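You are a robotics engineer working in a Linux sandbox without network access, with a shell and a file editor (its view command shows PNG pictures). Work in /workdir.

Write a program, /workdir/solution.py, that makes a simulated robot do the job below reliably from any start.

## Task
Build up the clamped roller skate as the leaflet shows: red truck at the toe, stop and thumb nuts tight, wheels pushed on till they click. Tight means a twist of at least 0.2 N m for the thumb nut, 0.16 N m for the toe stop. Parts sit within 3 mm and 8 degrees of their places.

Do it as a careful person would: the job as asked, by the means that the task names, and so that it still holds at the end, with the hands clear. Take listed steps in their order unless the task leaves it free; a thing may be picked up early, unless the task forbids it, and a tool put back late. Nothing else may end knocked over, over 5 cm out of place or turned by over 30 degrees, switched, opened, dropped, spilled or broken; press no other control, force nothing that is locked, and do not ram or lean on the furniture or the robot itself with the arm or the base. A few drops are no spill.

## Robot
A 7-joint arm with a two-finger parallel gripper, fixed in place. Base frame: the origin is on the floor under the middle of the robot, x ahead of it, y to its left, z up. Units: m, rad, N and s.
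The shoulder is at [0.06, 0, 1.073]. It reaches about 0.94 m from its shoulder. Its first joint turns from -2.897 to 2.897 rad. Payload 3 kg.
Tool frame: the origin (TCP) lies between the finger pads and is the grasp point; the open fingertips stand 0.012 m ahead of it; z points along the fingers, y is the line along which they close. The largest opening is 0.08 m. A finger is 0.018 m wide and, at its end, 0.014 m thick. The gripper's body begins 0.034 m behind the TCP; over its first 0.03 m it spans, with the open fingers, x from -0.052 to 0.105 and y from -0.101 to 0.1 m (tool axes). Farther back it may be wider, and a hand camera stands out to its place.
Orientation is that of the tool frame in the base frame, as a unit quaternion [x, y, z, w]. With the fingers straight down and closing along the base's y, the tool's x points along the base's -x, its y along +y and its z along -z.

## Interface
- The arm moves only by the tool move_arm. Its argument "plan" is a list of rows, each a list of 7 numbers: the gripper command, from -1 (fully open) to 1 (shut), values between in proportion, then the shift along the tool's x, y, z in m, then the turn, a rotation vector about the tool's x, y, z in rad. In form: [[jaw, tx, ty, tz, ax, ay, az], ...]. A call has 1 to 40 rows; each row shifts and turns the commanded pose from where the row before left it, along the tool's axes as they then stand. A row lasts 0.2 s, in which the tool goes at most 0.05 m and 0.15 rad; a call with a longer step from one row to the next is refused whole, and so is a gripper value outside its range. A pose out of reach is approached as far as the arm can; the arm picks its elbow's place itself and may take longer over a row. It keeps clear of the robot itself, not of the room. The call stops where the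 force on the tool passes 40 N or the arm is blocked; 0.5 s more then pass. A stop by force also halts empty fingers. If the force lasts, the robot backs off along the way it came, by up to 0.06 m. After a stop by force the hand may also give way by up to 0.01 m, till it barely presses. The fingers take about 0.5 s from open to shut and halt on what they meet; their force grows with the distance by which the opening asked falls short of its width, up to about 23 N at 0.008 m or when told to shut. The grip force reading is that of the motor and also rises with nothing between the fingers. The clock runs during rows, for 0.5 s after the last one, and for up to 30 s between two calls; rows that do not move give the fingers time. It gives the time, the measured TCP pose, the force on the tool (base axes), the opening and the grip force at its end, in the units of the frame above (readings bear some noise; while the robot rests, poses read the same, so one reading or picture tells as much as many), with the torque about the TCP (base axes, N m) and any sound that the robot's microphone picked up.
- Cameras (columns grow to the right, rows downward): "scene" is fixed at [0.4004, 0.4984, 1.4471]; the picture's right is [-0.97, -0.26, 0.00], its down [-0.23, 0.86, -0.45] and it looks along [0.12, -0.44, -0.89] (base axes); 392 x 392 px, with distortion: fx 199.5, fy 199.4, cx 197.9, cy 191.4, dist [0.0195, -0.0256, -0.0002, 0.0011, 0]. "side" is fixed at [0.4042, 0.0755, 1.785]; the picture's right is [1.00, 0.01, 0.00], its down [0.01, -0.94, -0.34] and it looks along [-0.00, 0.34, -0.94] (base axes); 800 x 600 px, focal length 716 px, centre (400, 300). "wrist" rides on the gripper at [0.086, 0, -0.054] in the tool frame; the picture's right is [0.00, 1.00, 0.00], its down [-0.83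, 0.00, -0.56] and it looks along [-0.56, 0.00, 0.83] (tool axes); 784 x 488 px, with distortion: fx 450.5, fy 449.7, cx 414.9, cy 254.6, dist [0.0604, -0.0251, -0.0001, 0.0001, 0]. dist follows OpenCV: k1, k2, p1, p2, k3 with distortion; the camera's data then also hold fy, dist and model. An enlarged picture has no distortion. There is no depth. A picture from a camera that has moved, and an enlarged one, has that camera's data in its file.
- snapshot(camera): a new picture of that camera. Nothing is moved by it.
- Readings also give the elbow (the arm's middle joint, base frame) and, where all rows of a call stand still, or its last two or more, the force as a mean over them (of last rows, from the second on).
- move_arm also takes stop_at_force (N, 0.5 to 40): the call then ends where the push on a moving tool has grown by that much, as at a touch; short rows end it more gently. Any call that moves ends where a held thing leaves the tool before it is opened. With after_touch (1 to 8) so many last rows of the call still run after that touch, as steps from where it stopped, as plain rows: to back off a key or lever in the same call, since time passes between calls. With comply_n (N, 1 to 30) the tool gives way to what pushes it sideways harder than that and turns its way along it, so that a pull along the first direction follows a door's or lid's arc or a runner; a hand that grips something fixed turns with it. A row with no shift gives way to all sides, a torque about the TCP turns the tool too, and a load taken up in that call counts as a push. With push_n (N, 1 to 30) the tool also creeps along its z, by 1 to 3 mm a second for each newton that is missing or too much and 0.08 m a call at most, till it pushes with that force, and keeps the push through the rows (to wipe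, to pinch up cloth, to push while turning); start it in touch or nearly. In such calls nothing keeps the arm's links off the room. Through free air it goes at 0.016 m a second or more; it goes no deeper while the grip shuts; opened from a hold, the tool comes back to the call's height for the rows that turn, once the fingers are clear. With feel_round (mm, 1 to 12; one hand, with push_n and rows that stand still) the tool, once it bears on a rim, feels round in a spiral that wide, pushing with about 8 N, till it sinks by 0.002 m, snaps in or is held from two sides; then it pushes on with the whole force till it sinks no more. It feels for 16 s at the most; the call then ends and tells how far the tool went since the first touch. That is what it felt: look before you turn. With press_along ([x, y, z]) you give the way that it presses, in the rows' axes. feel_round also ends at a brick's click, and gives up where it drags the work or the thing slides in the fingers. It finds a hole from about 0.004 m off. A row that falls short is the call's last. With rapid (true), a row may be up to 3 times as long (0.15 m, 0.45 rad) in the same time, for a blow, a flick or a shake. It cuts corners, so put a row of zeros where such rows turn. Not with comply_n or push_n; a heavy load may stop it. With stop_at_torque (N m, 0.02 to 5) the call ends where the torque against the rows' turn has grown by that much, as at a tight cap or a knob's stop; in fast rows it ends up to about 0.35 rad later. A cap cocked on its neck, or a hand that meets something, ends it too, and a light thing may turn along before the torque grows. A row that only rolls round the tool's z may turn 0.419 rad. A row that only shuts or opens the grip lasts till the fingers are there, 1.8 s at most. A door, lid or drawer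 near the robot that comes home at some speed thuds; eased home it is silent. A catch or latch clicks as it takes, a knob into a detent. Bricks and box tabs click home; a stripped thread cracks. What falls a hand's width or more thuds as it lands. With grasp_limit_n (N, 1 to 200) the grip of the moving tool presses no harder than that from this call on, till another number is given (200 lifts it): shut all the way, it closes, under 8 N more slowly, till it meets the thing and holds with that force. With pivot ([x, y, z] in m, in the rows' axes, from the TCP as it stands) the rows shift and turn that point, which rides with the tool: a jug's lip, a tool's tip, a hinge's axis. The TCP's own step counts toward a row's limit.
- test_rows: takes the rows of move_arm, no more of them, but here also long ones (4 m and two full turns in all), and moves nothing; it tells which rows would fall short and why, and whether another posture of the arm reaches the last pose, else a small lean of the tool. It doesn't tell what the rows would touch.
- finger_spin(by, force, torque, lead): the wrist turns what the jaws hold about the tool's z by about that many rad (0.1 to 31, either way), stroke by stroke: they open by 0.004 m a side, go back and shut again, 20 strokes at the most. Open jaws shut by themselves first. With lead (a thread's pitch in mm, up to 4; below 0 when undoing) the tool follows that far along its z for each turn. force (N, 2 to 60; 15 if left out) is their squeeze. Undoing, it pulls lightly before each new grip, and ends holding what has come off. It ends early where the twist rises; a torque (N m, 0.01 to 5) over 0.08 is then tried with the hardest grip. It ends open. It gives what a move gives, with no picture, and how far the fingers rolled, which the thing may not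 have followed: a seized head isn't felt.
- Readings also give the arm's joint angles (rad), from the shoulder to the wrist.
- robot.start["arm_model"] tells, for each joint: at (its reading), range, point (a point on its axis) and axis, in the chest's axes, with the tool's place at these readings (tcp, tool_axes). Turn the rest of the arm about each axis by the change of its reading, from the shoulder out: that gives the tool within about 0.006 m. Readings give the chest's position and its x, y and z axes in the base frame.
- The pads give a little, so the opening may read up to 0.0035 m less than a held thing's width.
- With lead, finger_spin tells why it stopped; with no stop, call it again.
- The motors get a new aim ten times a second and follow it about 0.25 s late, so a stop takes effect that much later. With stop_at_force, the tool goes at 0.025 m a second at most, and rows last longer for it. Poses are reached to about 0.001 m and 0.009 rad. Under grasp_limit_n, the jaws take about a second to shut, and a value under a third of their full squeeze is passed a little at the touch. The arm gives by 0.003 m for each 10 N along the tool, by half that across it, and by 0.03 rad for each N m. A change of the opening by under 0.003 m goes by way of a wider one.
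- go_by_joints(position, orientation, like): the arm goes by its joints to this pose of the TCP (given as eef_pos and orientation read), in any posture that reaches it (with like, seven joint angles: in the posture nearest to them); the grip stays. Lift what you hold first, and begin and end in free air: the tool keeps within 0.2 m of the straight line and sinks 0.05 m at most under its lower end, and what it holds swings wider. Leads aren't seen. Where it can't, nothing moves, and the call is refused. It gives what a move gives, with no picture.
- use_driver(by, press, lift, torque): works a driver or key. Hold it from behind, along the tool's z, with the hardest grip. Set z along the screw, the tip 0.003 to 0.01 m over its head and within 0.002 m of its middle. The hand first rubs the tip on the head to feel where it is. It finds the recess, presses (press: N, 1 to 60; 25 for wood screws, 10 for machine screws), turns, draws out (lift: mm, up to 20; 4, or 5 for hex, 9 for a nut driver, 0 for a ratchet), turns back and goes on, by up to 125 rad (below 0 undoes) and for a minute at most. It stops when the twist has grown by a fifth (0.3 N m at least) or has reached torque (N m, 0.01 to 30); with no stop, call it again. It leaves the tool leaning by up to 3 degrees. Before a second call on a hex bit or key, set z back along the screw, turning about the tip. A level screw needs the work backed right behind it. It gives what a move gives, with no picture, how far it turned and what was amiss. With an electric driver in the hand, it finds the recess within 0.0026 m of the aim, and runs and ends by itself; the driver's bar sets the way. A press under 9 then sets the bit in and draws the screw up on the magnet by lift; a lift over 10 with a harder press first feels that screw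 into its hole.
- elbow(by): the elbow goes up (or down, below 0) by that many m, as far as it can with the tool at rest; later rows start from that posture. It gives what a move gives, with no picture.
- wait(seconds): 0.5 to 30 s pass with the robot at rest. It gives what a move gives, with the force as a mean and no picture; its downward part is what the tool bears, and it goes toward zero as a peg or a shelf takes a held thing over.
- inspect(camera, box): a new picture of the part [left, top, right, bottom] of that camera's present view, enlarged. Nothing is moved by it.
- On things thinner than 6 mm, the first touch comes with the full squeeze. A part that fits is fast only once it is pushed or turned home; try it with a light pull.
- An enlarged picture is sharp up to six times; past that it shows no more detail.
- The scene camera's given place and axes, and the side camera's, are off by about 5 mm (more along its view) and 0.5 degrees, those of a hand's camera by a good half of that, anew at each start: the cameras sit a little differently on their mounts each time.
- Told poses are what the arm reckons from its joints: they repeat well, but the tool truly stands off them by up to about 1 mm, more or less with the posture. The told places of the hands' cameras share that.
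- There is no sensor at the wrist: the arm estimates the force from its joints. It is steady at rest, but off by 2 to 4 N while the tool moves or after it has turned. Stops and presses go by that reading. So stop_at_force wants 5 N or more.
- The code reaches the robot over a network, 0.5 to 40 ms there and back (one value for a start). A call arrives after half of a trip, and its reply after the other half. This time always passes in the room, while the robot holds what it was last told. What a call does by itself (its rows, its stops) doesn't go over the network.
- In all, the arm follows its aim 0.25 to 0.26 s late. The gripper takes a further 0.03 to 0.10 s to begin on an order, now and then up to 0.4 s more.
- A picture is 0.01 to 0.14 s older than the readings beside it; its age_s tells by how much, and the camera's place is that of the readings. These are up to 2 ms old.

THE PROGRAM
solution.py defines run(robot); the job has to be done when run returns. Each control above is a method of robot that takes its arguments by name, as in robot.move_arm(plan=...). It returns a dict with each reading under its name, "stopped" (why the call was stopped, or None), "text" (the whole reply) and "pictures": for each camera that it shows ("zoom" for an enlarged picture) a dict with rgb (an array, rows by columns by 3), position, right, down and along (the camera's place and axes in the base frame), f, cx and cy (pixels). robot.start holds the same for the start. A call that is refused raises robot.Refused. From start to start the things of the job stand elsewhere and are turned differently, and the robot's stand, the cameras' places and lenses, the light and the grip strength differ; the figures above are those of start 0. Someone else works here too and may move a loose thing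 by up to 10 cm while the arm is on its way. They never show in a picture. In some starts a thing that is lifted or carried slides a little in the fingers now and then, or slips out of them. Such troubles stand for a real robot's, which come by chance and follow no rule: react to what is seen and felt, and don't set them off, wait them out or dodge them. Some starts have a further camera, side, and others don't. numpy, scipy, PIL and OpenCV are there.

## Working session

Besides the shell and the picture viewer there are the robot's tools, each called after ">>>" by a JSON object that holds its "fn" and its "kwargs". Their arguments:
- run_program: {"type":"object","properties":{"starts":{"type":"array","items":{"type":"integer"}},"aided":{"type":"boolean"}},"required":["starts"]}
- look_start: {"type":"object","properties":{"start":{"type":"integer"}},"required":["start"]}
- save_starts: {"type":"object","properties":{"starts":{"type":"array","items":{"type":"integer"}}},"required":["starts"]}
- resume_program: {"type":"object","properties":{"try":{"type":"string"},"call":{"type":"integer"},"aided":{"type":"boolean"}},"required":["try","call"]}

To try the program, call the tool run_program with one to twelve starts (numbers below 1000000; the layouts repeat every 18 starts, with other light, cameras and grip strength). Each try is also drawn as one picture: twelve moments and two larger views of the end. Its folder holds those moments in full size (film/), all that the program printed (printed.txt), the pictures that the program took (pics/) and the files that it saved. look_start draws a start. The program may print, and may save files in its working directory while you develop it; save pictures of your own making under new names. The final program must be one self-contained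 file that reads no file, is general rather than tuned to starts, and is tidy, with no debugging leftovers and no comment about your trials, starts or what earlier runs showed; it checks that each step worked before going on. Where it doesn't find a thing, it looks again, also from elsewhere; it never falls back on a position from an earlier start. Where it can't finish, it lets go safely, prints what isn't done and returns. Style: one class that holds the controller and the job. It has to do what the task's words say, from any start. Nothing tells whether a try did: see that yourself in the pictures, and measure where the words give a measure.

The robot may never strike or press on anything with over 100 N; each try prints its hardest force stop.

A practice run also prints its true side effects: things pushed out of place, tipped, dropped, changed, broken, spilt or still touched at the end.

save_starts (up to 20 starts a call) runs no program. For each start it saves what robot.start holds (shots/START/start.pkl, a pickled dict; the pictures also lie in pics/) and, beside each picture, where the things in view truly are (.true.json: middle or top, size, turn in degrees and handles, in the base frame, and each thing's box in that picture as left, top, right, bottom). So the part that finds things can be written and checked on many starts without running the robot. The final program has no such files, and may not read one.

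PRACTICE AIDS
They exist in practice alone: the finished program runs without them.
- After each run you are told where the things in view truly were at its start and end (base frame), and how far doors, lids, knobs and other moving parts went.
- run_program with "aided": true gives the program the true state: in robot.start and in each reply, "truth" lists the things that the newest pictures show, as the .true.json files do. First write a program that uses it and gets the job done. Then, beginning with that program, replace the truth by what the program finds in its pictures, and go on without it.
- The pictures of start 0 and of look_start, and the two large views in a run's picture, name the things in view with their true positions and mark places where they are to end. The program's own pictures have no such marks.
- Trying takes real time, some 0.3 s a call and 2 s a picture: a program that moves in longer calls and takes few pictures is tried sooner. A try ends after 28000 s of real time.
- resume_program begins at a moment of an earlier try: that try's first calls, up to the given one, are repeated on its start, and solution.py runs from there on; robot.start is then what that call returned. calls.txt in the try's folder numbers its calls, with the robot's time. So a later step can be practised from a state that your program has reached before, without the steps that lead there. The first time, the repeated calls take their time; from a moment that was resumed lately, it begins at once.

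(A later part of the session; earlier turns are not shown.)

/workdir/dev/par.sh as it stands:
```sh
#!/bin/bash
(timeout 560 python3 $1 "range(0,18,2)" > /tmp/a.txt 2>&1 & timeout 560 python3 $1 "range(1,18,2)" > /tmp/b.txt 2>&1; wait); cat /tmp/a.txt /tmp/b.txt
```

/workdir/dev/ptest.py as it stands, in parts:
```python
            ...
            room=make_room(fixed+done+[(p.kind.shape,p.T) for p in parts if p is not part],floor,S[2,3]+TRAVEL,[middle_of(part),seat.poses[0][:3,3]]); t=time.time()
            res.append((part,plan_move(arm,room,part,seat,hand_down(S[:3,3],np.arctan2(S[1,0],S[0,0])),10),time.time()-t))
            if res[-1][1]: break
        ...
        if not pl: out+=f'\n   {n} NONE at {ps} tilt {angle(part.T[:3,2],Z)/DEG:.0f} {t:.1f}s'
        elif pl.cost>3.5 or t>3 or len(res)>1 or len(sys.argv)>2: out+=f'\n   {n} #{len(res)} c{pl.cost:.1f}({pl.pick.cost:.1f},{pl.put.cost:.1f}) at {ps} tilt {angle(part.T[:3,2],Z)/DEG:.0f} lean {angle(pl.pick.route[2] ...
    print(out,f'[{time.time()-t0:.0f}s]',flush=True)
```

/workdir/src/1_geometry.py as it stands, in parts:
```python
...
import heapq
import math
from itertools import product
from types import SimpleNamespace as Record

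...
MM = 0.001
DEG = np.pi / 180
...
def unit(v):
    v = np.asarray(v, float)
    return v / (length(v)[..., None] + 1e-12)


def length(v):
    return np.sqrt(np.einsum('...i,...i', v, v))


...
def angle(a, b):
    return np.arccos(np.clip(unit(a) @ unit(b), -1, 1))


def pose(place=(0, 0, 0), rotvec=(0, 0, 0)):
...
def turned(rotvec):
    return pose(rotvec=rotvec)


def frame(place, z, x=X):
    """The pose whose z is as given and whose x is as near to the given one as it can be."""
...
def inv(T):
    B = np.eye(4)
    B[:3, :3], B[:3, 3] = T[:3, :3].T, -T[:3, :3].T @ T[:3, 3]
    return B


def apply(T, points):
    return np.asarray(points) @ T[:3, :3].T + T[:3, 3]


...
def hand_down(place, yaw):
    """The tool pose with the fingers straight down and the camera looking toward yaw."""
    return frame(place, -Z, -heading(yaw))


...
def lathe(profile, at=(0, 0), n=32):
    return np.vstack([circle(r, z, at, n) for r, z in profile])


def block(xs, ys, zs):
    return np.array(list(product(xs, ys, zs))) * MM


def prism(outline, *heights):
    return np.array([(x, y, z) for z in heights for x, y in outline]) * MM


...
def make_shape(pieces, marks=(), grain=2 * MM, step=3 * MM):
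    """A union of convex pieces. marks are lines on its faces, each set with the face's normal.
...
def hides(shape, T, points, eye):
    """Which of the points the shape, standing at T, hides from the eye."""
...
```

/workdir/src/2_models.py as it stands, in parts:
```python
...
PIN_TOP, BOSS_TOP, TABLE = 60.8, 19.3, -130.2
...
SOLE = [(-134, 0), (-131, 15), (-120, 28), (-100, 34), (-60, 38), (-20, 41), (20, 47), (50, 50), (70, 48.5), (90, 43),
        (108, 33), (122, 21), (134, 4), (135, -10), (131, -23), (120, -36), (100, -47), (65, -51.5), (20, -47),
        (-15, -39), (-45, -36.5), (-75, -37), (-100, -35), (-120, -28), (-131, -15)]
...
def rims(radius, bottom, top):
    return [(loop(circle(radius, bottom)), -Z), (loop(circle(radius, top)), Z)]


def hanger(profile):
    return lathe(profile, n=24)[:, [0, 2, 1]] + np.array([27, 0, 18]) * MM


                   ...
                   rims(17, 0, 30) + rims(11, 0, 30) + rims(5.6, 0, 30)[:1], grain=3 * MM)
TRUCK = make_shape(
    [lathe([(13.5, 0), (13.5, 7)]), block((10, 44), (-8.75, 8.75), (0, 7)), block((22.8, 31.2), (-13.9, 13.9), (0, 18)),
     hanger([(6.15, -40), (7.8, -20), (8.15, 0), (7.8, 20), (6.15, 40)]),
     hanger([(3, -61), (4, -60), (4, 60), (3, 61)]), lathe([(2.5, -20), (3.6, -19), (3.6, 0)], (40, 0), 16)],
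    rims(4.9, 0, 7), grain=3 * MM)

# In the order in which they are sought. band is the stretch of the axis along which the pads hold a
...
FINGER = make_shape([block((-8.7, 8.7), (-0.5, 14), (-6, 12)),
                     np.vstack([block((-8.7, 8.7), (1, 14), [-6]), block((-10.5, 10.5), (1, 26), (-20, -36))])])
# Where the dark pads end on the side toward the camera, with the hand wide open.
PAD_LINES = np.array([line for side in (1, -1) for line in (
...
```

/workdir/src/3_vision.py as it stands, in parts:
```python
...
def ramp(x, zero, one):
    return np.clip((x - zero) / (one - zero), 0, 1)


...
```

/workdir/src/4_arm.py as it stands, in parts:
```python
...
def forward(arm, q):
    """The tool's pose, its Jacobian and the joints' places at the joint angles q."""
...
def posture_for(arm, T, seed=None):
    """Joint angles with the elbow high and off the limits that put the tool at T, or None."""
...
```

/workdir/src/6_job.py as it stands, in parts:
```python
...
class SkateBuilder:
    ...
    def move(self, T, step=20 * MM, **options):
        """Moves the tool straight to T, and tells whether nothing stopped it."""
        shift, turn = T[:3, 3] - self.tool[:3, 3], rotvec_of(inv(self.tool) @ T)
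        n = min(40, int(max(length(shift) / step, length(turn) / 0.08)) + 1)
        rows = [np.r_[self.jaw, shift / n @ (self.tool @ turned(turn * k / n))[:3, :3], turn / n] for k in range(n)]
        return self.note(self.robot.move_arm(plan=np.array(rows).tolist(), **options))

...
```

```bash
cd /workdir; python3 - <<'E'
s=open('src/2_models.py').read()
i=s.index('BOOT = '); j=s.index('BASE = ')
s=s[:i]+'''BOOT = make_shape([np.vstack([prism(SOLE, 0, -14), prism(np.multiply(SOLE, (0.97, 0.96)), -40),
                              block((-120, 45), (-38, 38), [-64]), block((-110, -20), (-28, 28), [-92])]),
                   lathe([(20, TABLE), (20, -80)], (-75, 0), 12), lathe([(19, TABLE), (19, -50)], (85, 0), 12)])
'''+s[j:]
s=s.replace("prism(SOLE, 0, -14)","prism(SOLE, -3, -14)")
i=s.index('def hanger(profile)')
s=s.replace('''TRUCK = make_shape(
    [lathe([(13.5, 0), (13.5, 7)]), block((10, 44), (-8.75, 8.75), (0, 7)), block((22.8, 31.2), (-13.9, 13.9), (0, 18)),
     hanger([(6.15, -40), (7.8, -20), (8.15, 0), (7.8, 20), (6.15, 40)]),
     hanger([(3, -61), (4, -60), (4, 60), (3, 61)]), lathe([(2.5, -20), (3.6, -19), (3.6, 0)], (40, 0), 16)],
    rims(4.9, 0, 7), grain=3 * MM)
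''','''RING = [lathe([(13.5, 0), (13.5, 7)])]
PIVOT = [block((10, 44), (-8.75, 8.75), (0, 7)), lathe([(2.5, -20), (3.6, -19), (3.6, 0)], (40, 0), 16)]
HANGER = [hanger([(6.15, -40), (7.8, -20), (8.15, 0), (7.8, 20), (6.15, 40)]),
          hanger([(3, -61), (4, -60), (4, 60), (3, 61)]), block((22.8, 31.2), (-13.9, 13.9), (0, 18))]
TRUCK = make_shape(RING + PIVOT + HANGER, rims(4.9, 0, 7), grain=3 * MM)
''')
s=s.replace('''# Where the dark pads''','''# The rest of the hand: its body, the plug on it, the flange, the last link, the camera and its stalk.
HAND = make_shape([np.vstack([block((-19, 19), (-96, 96), [-33.7]), block((-19.5, 19.5), (-101, 101), (-40, -102))]),
                   block((-53, -19), (-17, 17), (-46.5, -85)), lathe([(33, -88), (33, -104)], n=8),
                   np.vstack([lathe([(47, -104), (52, -165)], n=10), block((-25, 25), [90], (-115, -165))]),
                   apply(pose(np.array([86, 0, -54]) * MM, -Y * 34 * DEG), block((-13, 13), (-13, 13), (0.5, -30))),
                   np.vstack([block([20], (-10, 10), (-88, -104)), block([85], (-10, 10), (-62, -84))])], step=10 * MM)
# Where the dark pads''')
open('src/2_models.py','w').write(s)
s=open('src/1_geometry.py').read()
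s=s.replace("import math\n","import math\nfrom functools import lru_cache\n")
open('src/1_geometry.py','w').write(s)
E
cat > src/5_plan.py <<'E'

# -------------------------------------------------------------------------------- grips and routes

# How far the pieces of the hand and of its two fingers must keep from things, and had better keep.
NEEDED = np.array([1.5] * 6 + [0, 0.7] * 2) * MM
WANTED = np.array([10] * 6 + [4, 6] * 2) * MM
TRAVEL = 140 * MM


def make_solid(corners):
    """Convex pieces, given by their corners, in the form that clearances takes."""
    planes = [np.unique(ConvexHull(points).equations.round(5), axis=0) for points in corners]
    return Record(planes=np.float32(np.vstack(planes)), faces=np.cumsum([0] + [len(p) for p in planes[:-1]]),
                  corners=np.vstack(corners), pieces=np.cumsum([0] + [len(c) for c in corners[:-1]]))


@lru_cache(None)
def hand_solid(narrow, wide):
    """The room that the hand takes while its fingers go between two openings, in whole mm."""
    finger = [np.vstack([piece.corners + Y * gap / 2 * MM for gap in (narrow, wide)]) for piece in FINGER.pieces]
    return make_solid([piece.corners for piece in HAND.pieces] + finger + [corners * [1, -1, 1] for corners in finger])


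def hand_between(narrow, wide):
    return hand_solid(round(narrow / MM), round(wide / MM))


def make_room(things, floor=-1.0, travel=0.0, places=()):
    """The skins of the things from the lowest point up, with the heights of the bench and of travel.
    Away from the places where the hand works, they are thinned out."""
    points = np.vstack([apply(T, shape.skin) for shape, T in things]).astype(np.float32)
    keep = np.random.default_rng(0).random(len(points)) < (0.2 if len(places) else 1)
    for place in places:
        keep |= length(points - np.float32(place)) < 0.14
    points = points[keep & (points[:, 2] > floor + MM)]
    return Record(points=points[np.argsort(points[:, 2])].T.copy(), floor=floor, travel=travel)


def clearances(room, T, solid):
    """How far each piece of the solid, standing at T, is from the room's things, up to 10 mm."""
    low = np.minimum.reduceat(solid.corners @ T[2, :3] + T[2, 3], solid.pieces)
    points = room.points[:, np.searchsorted(room.points[2], np.float32(low.min() - 10 * MM)):]
    points = np.float32(T[:3, :3].T) @ (points - np.float32(T[:3, 3:]))
    near = (points > np.float32(solid.corners.min(0)[:, None] - 0.01)) & (points < np.float32(solid.corners.max(0)[:, None] + 0.01))
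    outside = solid.planes[:, :3] @ points[:, near[0] & near[1] & near[2]] + solid.planes[:, 3:]
    gaps = [part.max(0).min(initial=10 * MM) for part in np.split(outside, solid.faces[1:])]
    return np.minimum(gaps, low - room.floor)


def crowding(gaps):
    """What it costs to have the hand that near to things."""
    return (1 - gaps.clip(0) / WANTED).clip(0) ** 3 @ (WANTED / (4 * MM)) + ((NEEDED - gaps).clip(0) / MM).max()


def between(A, B, step):
    n = int(length(B[:3, 3] - A[:3, 3]) / step) + 1
    return [pose((B[:3, 3] - A[:3, 3]) * k / n) @ A for k in range(1, n + 1)]


def raised(room, T, shape=None, held=None):
    """The pose T, lifted till the hand and the held shape are at the height of travel."""
    low = apply(T, hand_between(0, 0.08).corners)[:, 2].min()
    if shape is not None:
        low = min(low, apply(T @ held, shape.corners)[:, 2].min())
    return pose(Z * max(0, room.travel - low)) @ T


def reachable(arm, room, route):
    """Whether the arm reaches all poses of the route in one posture, with its wrist clear."""
    q = None
    for T in route[::-1]:
        q = posture_for(arm, T, q)
        if q is None:
            return False
        elbow, wrist, _, flange = forward(arm, q)[2][3:]
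        for centre in (wrist + (elbow - wrist) / 4, wrist, flange + (flange - T[:3, 3]) * 1.1):
            points = room.points[:, np.searchsorted(room.points[2], centre[2] - 0.07):]
            if centre[2] < room.floor + 0.1 or (length(points.T - centre) < 0.07).any():
                return False
    return True


def cheapest(options, *stages, bound=np.inf):
    """About the cheapest of the options that passes all stages, or None. An option is a record with
    its least cost. A stage is a function that works out more of the option and gives its new cost,
    paired with how many options it may be spent on."""
    heap = sorted((option.cost, k, 0, option) for k, option in enumerate(options) if option.cost < bound)
    left = [count for _, count in stages]
    while heap:
        _, k, stage, option = heapq.heappop(heap)
        if stage == len(stages):
            return option
        if all(left[stage:]):
            left[stage] -= 1
            option.cost = stages[stage][0](option)
            if option.cost < bound:
                heapq.heappush(heap, (0.8 * option.cost - 0.15 * (stage + 1), k, stage + 1, option))
    return None


def lean_cost(lean):
    return (lean / (45 * DEG)) ** 2


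def awkwardness(T, before):
    """What it costs to lean the hand as in T and to turn it there from the pose before."""
    return lean_cost(math.acos(np.clip(-T[2, 2], -1, 1))) + 0.08 * (1 - T[:3, 0] @ before[:3, 0])


PAD = pose(Z * 3.25 * MM)
BESIDE_RING, BESIDE_HANGER = (make_room([(make_shape(pieces + PIVOT), np.eye(4))]) for pieces in (HANGER, RING))


def grip_across(kind, spin, pitch, lift, side):
    """A grip across a part's axis (degrees and mm). held is the part's pose in the tool's frame."""
    held = PAD @ turned(Y * (pitch + 180) * DEG) @ pose([side * MM, 0, -kind.band.mean() - lift * MM], Z * spin * DEG)
    line = held[:3, 3] - PAD[:3, 3] + np.linspace(*kind.band, 49)[:, None] * held[:3, 2]
    size, margin = kind.band[1] - kind.band[0], 8.75 * MM - np.maximum(abs(line[:, 0]), abs(line[:, 2]))
    share = ramp(margin, 0, MM).mean() * size / min(size, 14 * MM)
    cost = 2 * max(0, 1 - share) ** 2 + 40 * max(0, 0.33 - share) + (abs(lift) + 5 * abs(side)) / 50
    return Record(held=held, width=kind.width, beside=BESIDE_RING if kind.shape is TRUCK else None,
                  cost=cost + min(abs(pitch), 30) / 100 + 2.5 * (kind.shape is TRUCK))


def grip_on_hanger(kind, end, pitch, depth, along, roll):
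    """A grip on a truck's hanger (degrees and mm)."""
    held = (pose(Z * depth * MM, Y * pitch * DEG) @ turned(X * (roll + 180) * DEG) @ turned(Z * end * DEG)
            @ pose(np.array([-27, -along, -18]) * MM))
    width = np.interp(abs(along) - 8, (0, 20, 40, 40.1), (16.3, 15.6, 12.3, 8)) * MM
    cost = abs(along) / 15 - 1 + abs(pitch) / 40 + ((depth - 4) / 4) ** 4 + max(0, abs(pitch) - 25, abs(along) - 54)
    return Record(held=held, width=width, beside=BESIDE_HANGER, cost=cost - 0.1 * np.sign(apply(held, kind.shape.centre)[0]))


def first_grips(kind):
    """Grips to start a search from: a function, its arguments, and the steps in which they may change."""
    truck = kind.shape is TRUCK
    grips = [(grip_across, values, (0 if truck else 8, 8, 2, 2))
             for values in product(range(0, 360, 180 if truck else 15), range(-180, 180, 15), (0, 6), [0])]
    if truck:
        grips += [(grip_on_hanger, values, (0, 8, 1, 4, 6))
                  for values in product((90, -90), (-20, 0, 20), [5], (-28, -18, 18, 28), range(-180, 180, 12))]
    return grips


def least_lean(shape, T, grip):
    """The least cost of the hand's lean when it has that grip on a part at T."""
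    if shape is TRUCK:
        return lean_cost(angle(-T[2, :3], grip.held[2, :3]))
    return lean_cost(angle(T[:3, 2], Z) - angle(grip.held[:3, 2], -Z))


def plan_move(arm, room, part, seat, before, bound):
    """A grip on the part with the routes that pick it up and set it on the seat, or None."""
    shape = part.kind.shape

    def sketch(make, values, steps):
        grip, play = make(part.kind, *values[:-1]), values[-1]
        T, lean = part.T @ inv(grip.held), least_lean(shape, seat.poses[0], grip)
        cost = grip.cost + awkwardness(T, before) + lean + (1 - min(play, 7) / 7) ** 2 * 3 + 9 * max(0, 2 - play, play - 8)
        return Record(make=make, values=values, steps=steps, grip=grip, T=T, lean=lean, cost=cost, part=part, seat=seat,
                      gap=min(0.08, grip.width + 2 * play * MM))

    def gauge(move, weight=0.4):
        hand = hand_between(move.grip.width, move.gap)
        move.gaps = clearances(room, move.T, hand)
        if move.grip.beside:
            move.gaps = np.minimum(move.gaps, clearances(move.grip.beside, inv(move.grip.held), hand) + MM)
        move.total = move.cost + crowding(move.gaps) + 2 * ((NEEDED - move.gaps).clip(0) / MM).max()
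        return move.cost + weight * crowding(move.gaps)

    def improve(move):
        best, dice = move, np.random.default_rng(0)
        for k in range(40 if move.total < 1.5 else 160):
            change = dice.normal(0, 1, len(move.steps)) * (dice.random(len(move.steps)) < 0.4) * 0.985 ** k
            other = sketch(move.make, best.values + change * move.steps, move.steps)
            if other.cost < best.total and change.any() and gauge(other) and other.total < best.total:
                best = other
        vars(move).update(vars(best))
        return best.total if (best.gaps > NEEDED - 0.2 * MM).all() else np.inf

    def find_put(move):
        move.put = plan_set(arm, room, shape, move.grip, seat, move.T, bound - move.cost + move.lean)
        return move.cost + move.put.cost - move.lean if move.put else np.inf

    def find_route(move):
        hand, load = hand_between(move.grip.width, move.gap), make_solid([piece.corners for piece in shape.pieces])
        least = np.minimum(move.gaps - 0.5 * MM, NEEDED + 2 * MM)
        for back, rise in product(np.array([45, 80, 130, 200]) * MM, (14 * MM, 3 * MM)):
            near, up = move.T @ pose(-Z * back), pose(Z * rise)
            top = raised(room, up @ near, shape, move.grip.held)
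            move.way_in, move.way_out = [top, near, move.T], [up @ move.T, up @ near, top]
            way = between(up @ move.T, up @ near, 10 * MM) + between(up @ near, top, 12 * MM)
            if (all((clearances(room, T, hand) > least).all() for T in [up @ move.T, *way, *between(move.T, near, 10 * MM)])
                    and all(clearances(room, T @ move.grip.held, load).min() > -MM for T in way[::2])):
                return move.cost + 2 * back if reachable(arm, room, move.way_in) else np.inf
        return np.inf

    def in_reach(move):
        return move.cost if posture_for(arm, move.T) is not None else np.inf

    options = [sketch(make, np.array([*values, 7.0]), np.array([*steps, 2])) for make, values, steps in first_grips(part.kind)]
    return cheapest([move for move in options if move.T[2, 2] < -0.45], (gauge, 800), (in_reach, 200), (improve, 30),
                    (find_route, 20), (find_put, 20), bound=bound)


def plan_set(arm, room, shape, grip, seat, before, bound=np.inf):
    """The route by which the hand brings the held part from the height of travel to the seat."""
    hand = hand_between(grip.width, grip.width + 9 * MM)

    def find_drop(put):
        while put.drop <= seat.drop:
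            gaps = clearances(room, pose(seat.off * put.drop) @ put.T, hand)
            if (gaps > NEEDED + MM).all():
                return put.cost + crowding(gaps) / 5 + 30 * put.drop
            put.drop += (NEEDED + 2 * MM - gaps).max()
        return np.inf

    def find_route(put):
        start, end = (pose(seat.off * way) @ put.T for way in (seat.entry + 7 * MM, put.drop))
        put.route = [raised(room, start, shape, grip.held), start, end]
        way = between(end, start, 10 * MM) + between(start, put.route[0], 15 * MM)
        free = reachable(arm, room, put.route) and all((clearances(room, T, hand) > NEEDED + MM).all() for T in way)
        return put.cost if free else np.inf

    poses = [P @ inv(grip.held) for P in seat.poses]
    return cheapest([Record(cost=awkwardness(T, before), T=T, drop=0.0) for T in poses if T[2, 2] < 0.05],
                    (find_drop, 100), (find_route, 24), bound=bound)


def make_seat(T, entry, host=None, drop=0.0, free=True):
    """A place for a part at T, which it enters along -z over the length entry. It may fall the last
    drop of that way, and is free to be turned round its axis."""
    return Record(poses=[T @ turned(Z * spin * DEG) for spin in range(0, 360 if free else 1, 15)],
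                  off=T[:3, 2], entry=entry, drop=drop, host=host)


def aimed(mount, point, yaw, slant, far):
    """The tool pose in which the camera sees the point from that far, with the hand slanted."""
    T = hand_down((0, 0, 0), yaw) @ turned(-Y * slant)
    return pose(point - apply(T @ mount, unit([0, -0.12, 1]) * far)) @ T


def plan_view(arm, room, mount, screens, points, before, earlier):
    """A tool pose at the height of travel that shows the points from another side than the earlier eyes."""
    centre, options = points.mean(0), []
    for yaw, slant in product(np.arange(0, 360, 20) * DEG, np.array([-20, 0, 12, 24]) * DEG):
        T = aimed(mount, centre, yaw, slant, 0.17)
        ray = (T @ mount)[:3, 3] - centre
        T = pose(ray / ray[2] * (raised(room, T) - T)[2, 3]) @ T
        alike = sum(max(0, 1 - angle(ray, eye - centre) / (55 * DEG)) ** 2 for eye in earlier)
        options.append(Record(cost=2 * awkwardness(T, before) + 10 * alike + 0.5 * (slant < 0), T=T, eye=(T @ mount)[:3, 3]))
    return cheapest(
        options, (lambda view: view.cost + 12 * np.any([hides(*s, points, view.eye) for s in screens], 0).mean(), 100),
        (lambda view: np.inf if posture_for(arm, view.T) is None else view.cost, 100))
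E
python3 - <<'E'
s=open('/workdir/dev/ptest.py').read()
i=s.index("        elif pl.cost"); j=s.index("    print(out")
s=s[:i]+'''        elif pl.cost>4 or t>4 or len(res)>1 or len(sys.argv)>2: out+=f'\\n   {n} #{len(res)} c{pl.cost:.1f}({pl.put.cost:.1f}) at {ps} tilt {angle(part.T[:3,2],Z)/DEG:.0f} lean {angle(pl.T[:3,2],-Z)/DEG:.0f}/{angle(pl.put.T[:3,2],-Z)/DEG:.0f} {pl.values.round().astype(int).tolist()} gap{pl.gaps[:6].min()*1000:.1f}/{pl.gaps[6:].min()*1000:.1f} drop{pl.put.drop*1000:.0f} {t:.1f}s'
'''+s[j:]
s=s.replace("S[0,0])),10)","S[0,0])),14)")
open('/workdir/dev/ptest.py','w').write(s)
E
python3 dev/ptest.py "[0]" v;  bash dev/par.sh dev/ptest.py
```

```text
0:
   toe stop #1 c2.7(1.1) at [-42, -308, -111] tilt 92 lean 47/45 [15, 45, 0, 0, 7] gap10.0/3.6 drop0 0.6s
   washer #1 c0.7(0.6) at [54, -158, -111] tilt 2 lean 1/1 [22, -1, 0, 0, 7] gap10.0/3.5 drop15 0.6s
   washer #1 c0.7(0.6) at [40, -211, -110] tilt 2 lean 2/0 [359, 0, 0, 0, 7] gap10.0/3.4 drop15 0.5s
   blue cushion #1 c1.8(0.4) at [-162, 8, -123] tilt 2 lean 28/26 [218, 26, 8, 0, 7] gap6.3/2.7 drop0 2.8s
   blue cushion #1 c1.6(0.4) at [151, -147, -121] tilt 36 lean 12/25 [192, 25, 8, -1, 7] gap9.4/2.1 drop0 1.0s
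   red truck NONE at [112, -230, -100] tilt 1 2.7s
   silver truck #1 c1.3(0.5) at [106, 110, -114] tilt 30 lean 12/29 [-90, -11, 5, -21, -27, 7] gap7.0/3.0 drop0 4.8s
   yellow cushion #1 c0.9(0.1) at [-181, -47, -124] tilt 1 lean 0/1 [135, -1, 7, 1, 8] gap10.0/1.9 drop0 0.3s
   yellow cushion #1 c1.8(0.8) at [170, 240, -119] tilt 38 lean 2/37 [203, 37, 10, -2, 8] gap10.0/2.5 drop0 1.0s
   washer #1 c0.2(0.1) at [24, 205, -109] tilt 1 lean 1/0 [0, 0, 0, 0, 7] gap10.0/4.2 drop0 0.2s
   washer #1 c0.3(0.1) at [25, 150, -110] tilt 2 lean 2/1 [35, 1, 0, 0, 8] gap7.8/3.2 drop0 0.3s
   thumb nut #1 c0.4(0.0) at [-93, 342, -124] tilt 1 lean 4/4 [90, -4, 5, 0, 7] gap10.0/3.6 drop0 0.3s
   thumb nut #1 c3.1(1.8) at [-93, -281, -118] tilt 89 lean 30/59 [103, -59, 0, -3, 8] gap8.8/2.9 drop0 0.3s
   wheel #1 c0.6(0.2) at [-92, -135, -95] tilt 90 lean 1/0 [270, -90, 0, 0, 7] gap10.0/10.0 drop0 0.2s
   wheel #1 c0.6(0.2) at [-122, 245, -94] tilt 90 lean 0/1 [269, 90, 0, 0, 7] gap10.0/10.0 drop0 0.2s
   wheel #1 c0.6(0.2) at [-122, 165, -93] tilt 90 lean 0/1 [269, 90, 0, 0, 7] gap10.0/10.0 drop0 0.2s
   wheel #1 c0.6(0.2) at [-112, -213, -95] tilt 90 lean 1/0 [270, -90, 0, 0, 7] gap10.0/10.0 drop0 0.2s [17s]
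0:
   red truck NONE at [112, -230, -100] tilt 1 1.7s
   silver truck #1 c1.3(0.5) at [106, 110, -114] tilt 30 lean 12/29 [-90, -11, 5, -21, -27, 7] gap7.0/3.0 drop0 5.3s [14s]
2:
   blue cushion #1 c5.5(1.3) at [74, 62, -116] tilt 3 lean 53/51 [-11, -51, 14, -1, 8] gap3.5/4.3 drop0 9.6s [18s]
4:
   toe stop NONE at [-21, -333, -116] tilt 4 4.0s
   red truck NONE at [84, -206, -100] tilt 0 3.6s
   silver truck NONE at [157, 193, -113] tilt 40 3.1s
   yellow cushion #1 c7.3(0.7) at [3, 62, -115] tilt 2 lean 32/30 [259, 30, 8, 5, 8] gap1.5/0.3 drop1 2.8s
   washer NONE at [2, -161, -109] tilt 2 0.9s
   thumb nut NONE at [-96, -324, -121] tilt 37 4.6s [23s]
6:
   red truck NONE at [128, -213, -99] tilt 1 1.8s
   yellow cushion NONE at [176, -40, -124] tilt 1 9.8s
   thumb nut NONE at [71, -386, -122] tilt 3 2.4s [21s]
8:
   yellow cushion #1 c3.7(1.3) at [19, -91, -124] tilt 1 lean 43/43 [210, -43, 11, 0, 8] gap5.4/2.4 drop7 4.8s [11s]
10: [8s]
12:
   yellow cushion #1 c4.0(0.6) at [-47, 64, -116] tilt 1 lean 31/30 [39, 30, 10, 2, 7] gap2.8/2.8 drop0 3.4s [11s]
14:
   blue cushion #2 c0.7(0.2) at [-181, -42, -123] tilt 1 lean 6/5 [144, 5, 6, 0, 7] gap8.6/3.0 drop1 0.3s
   blue cushion NONE at [158, -37, -124] tilt 1 9.2s [28s]
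16:
   toe stop NONE at [46, -303, -114] tilt 4 4.4s
   red truck NONE at [77, -194, -99] tilt 0 3.4s
   silver truck NONE at [100, 205, -100] tilt 1 1.8s
   yellow cushion #2 c0.8(0.1) at [-156, 386, -124] tilt 1 lean 1/1 [276, -1, 6, 0, 7] gap10.0/1.6 drop0 0.3s
   yellow cushion NONE at [166, -28, -124] tilt 0 4.2s [24s]
1:
   yellow cushion #1 c5.4(0.3) at [-117, 71, -119] tilt 33 lean 21/13 [88, 13, 9, 2, 6] gap1.9/1.6 drop5 4.7s [14s]
3:
   toe stop NONE at [55, -270, -105] tilt 90 2.8s
   blue cushion #1 c6.9(0.5) at [-12, -58, -116] tilt 7 lean 34/30 [178, 30, 9, 5, 7] gap1.5/0.7 drop0 4.1s
   blue cushion NONE at [1, 337, -124] tilt 1 4.4s
   red truck NONE at [105, -99, -116] tilt 29 6.2s
   silver truck #1 c5.3(1.9) at [106, 88, -113] tilt 30 lean 35/61 [90, 23, 7, 24, 58, 7] gap2.6/2.6 drop0 3.3s [25s]
5: [9s]
7:
   blue cushion NONE at [178, -19, -125] tilt 3 6.0s
   yellow cushion #1 c3.8(1.2) at [-38, -86, -124] tilt 0 lean 43/43 [166, -43, 11, 0, 8] gap5.5/2.6 drop8 4.3s [16s]
9:
   toe stop NONE at [71, -335, -115] tilt 4 2.4s
   blue cushion #1 c4.6(0.5) at [14, 64, -116] tilt 3 lean 33/30 [56, 30, 10, 2, 7] gap2.2/3.4 drop0 1.8s
   red truck NONE at [68, -101, -115] tilt 30 5.0s
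   silver truck NONE at [205, 79, -117] tilt 21 4.8s [19s]
11:
   toe stop NONE at [54, -344, -114] tilt 175 3.1s [9s]
13: [6s]
15:
   toe stop NONE at [25, -323, -114] tilt 5 3.1s
   red truck NONE at [84, -200, -99] tilt 1 2.8s
   yellow cushion NONE at [182, -18, -124] tilt 1 10.3s
   yellow cushion NONE at [167, -65, -124] tilt 0 9.7s
   thumb nut NONE at [-62, -340, -123] tilt 2 3.4s [45s]
17:
   toe stop NONE at [64, -297, -115] tilt 4 1.3s
   red truck NONE at [156, -68, -118] tilt 22 9.0s
   yellow cushion #1 c6.4(0.8) at [-74, 57, -115] tilt 1 lean 32/32 [47, 32, 8, 5, 6] gap2.2/0.7 drop2 2.6s [20s]
```

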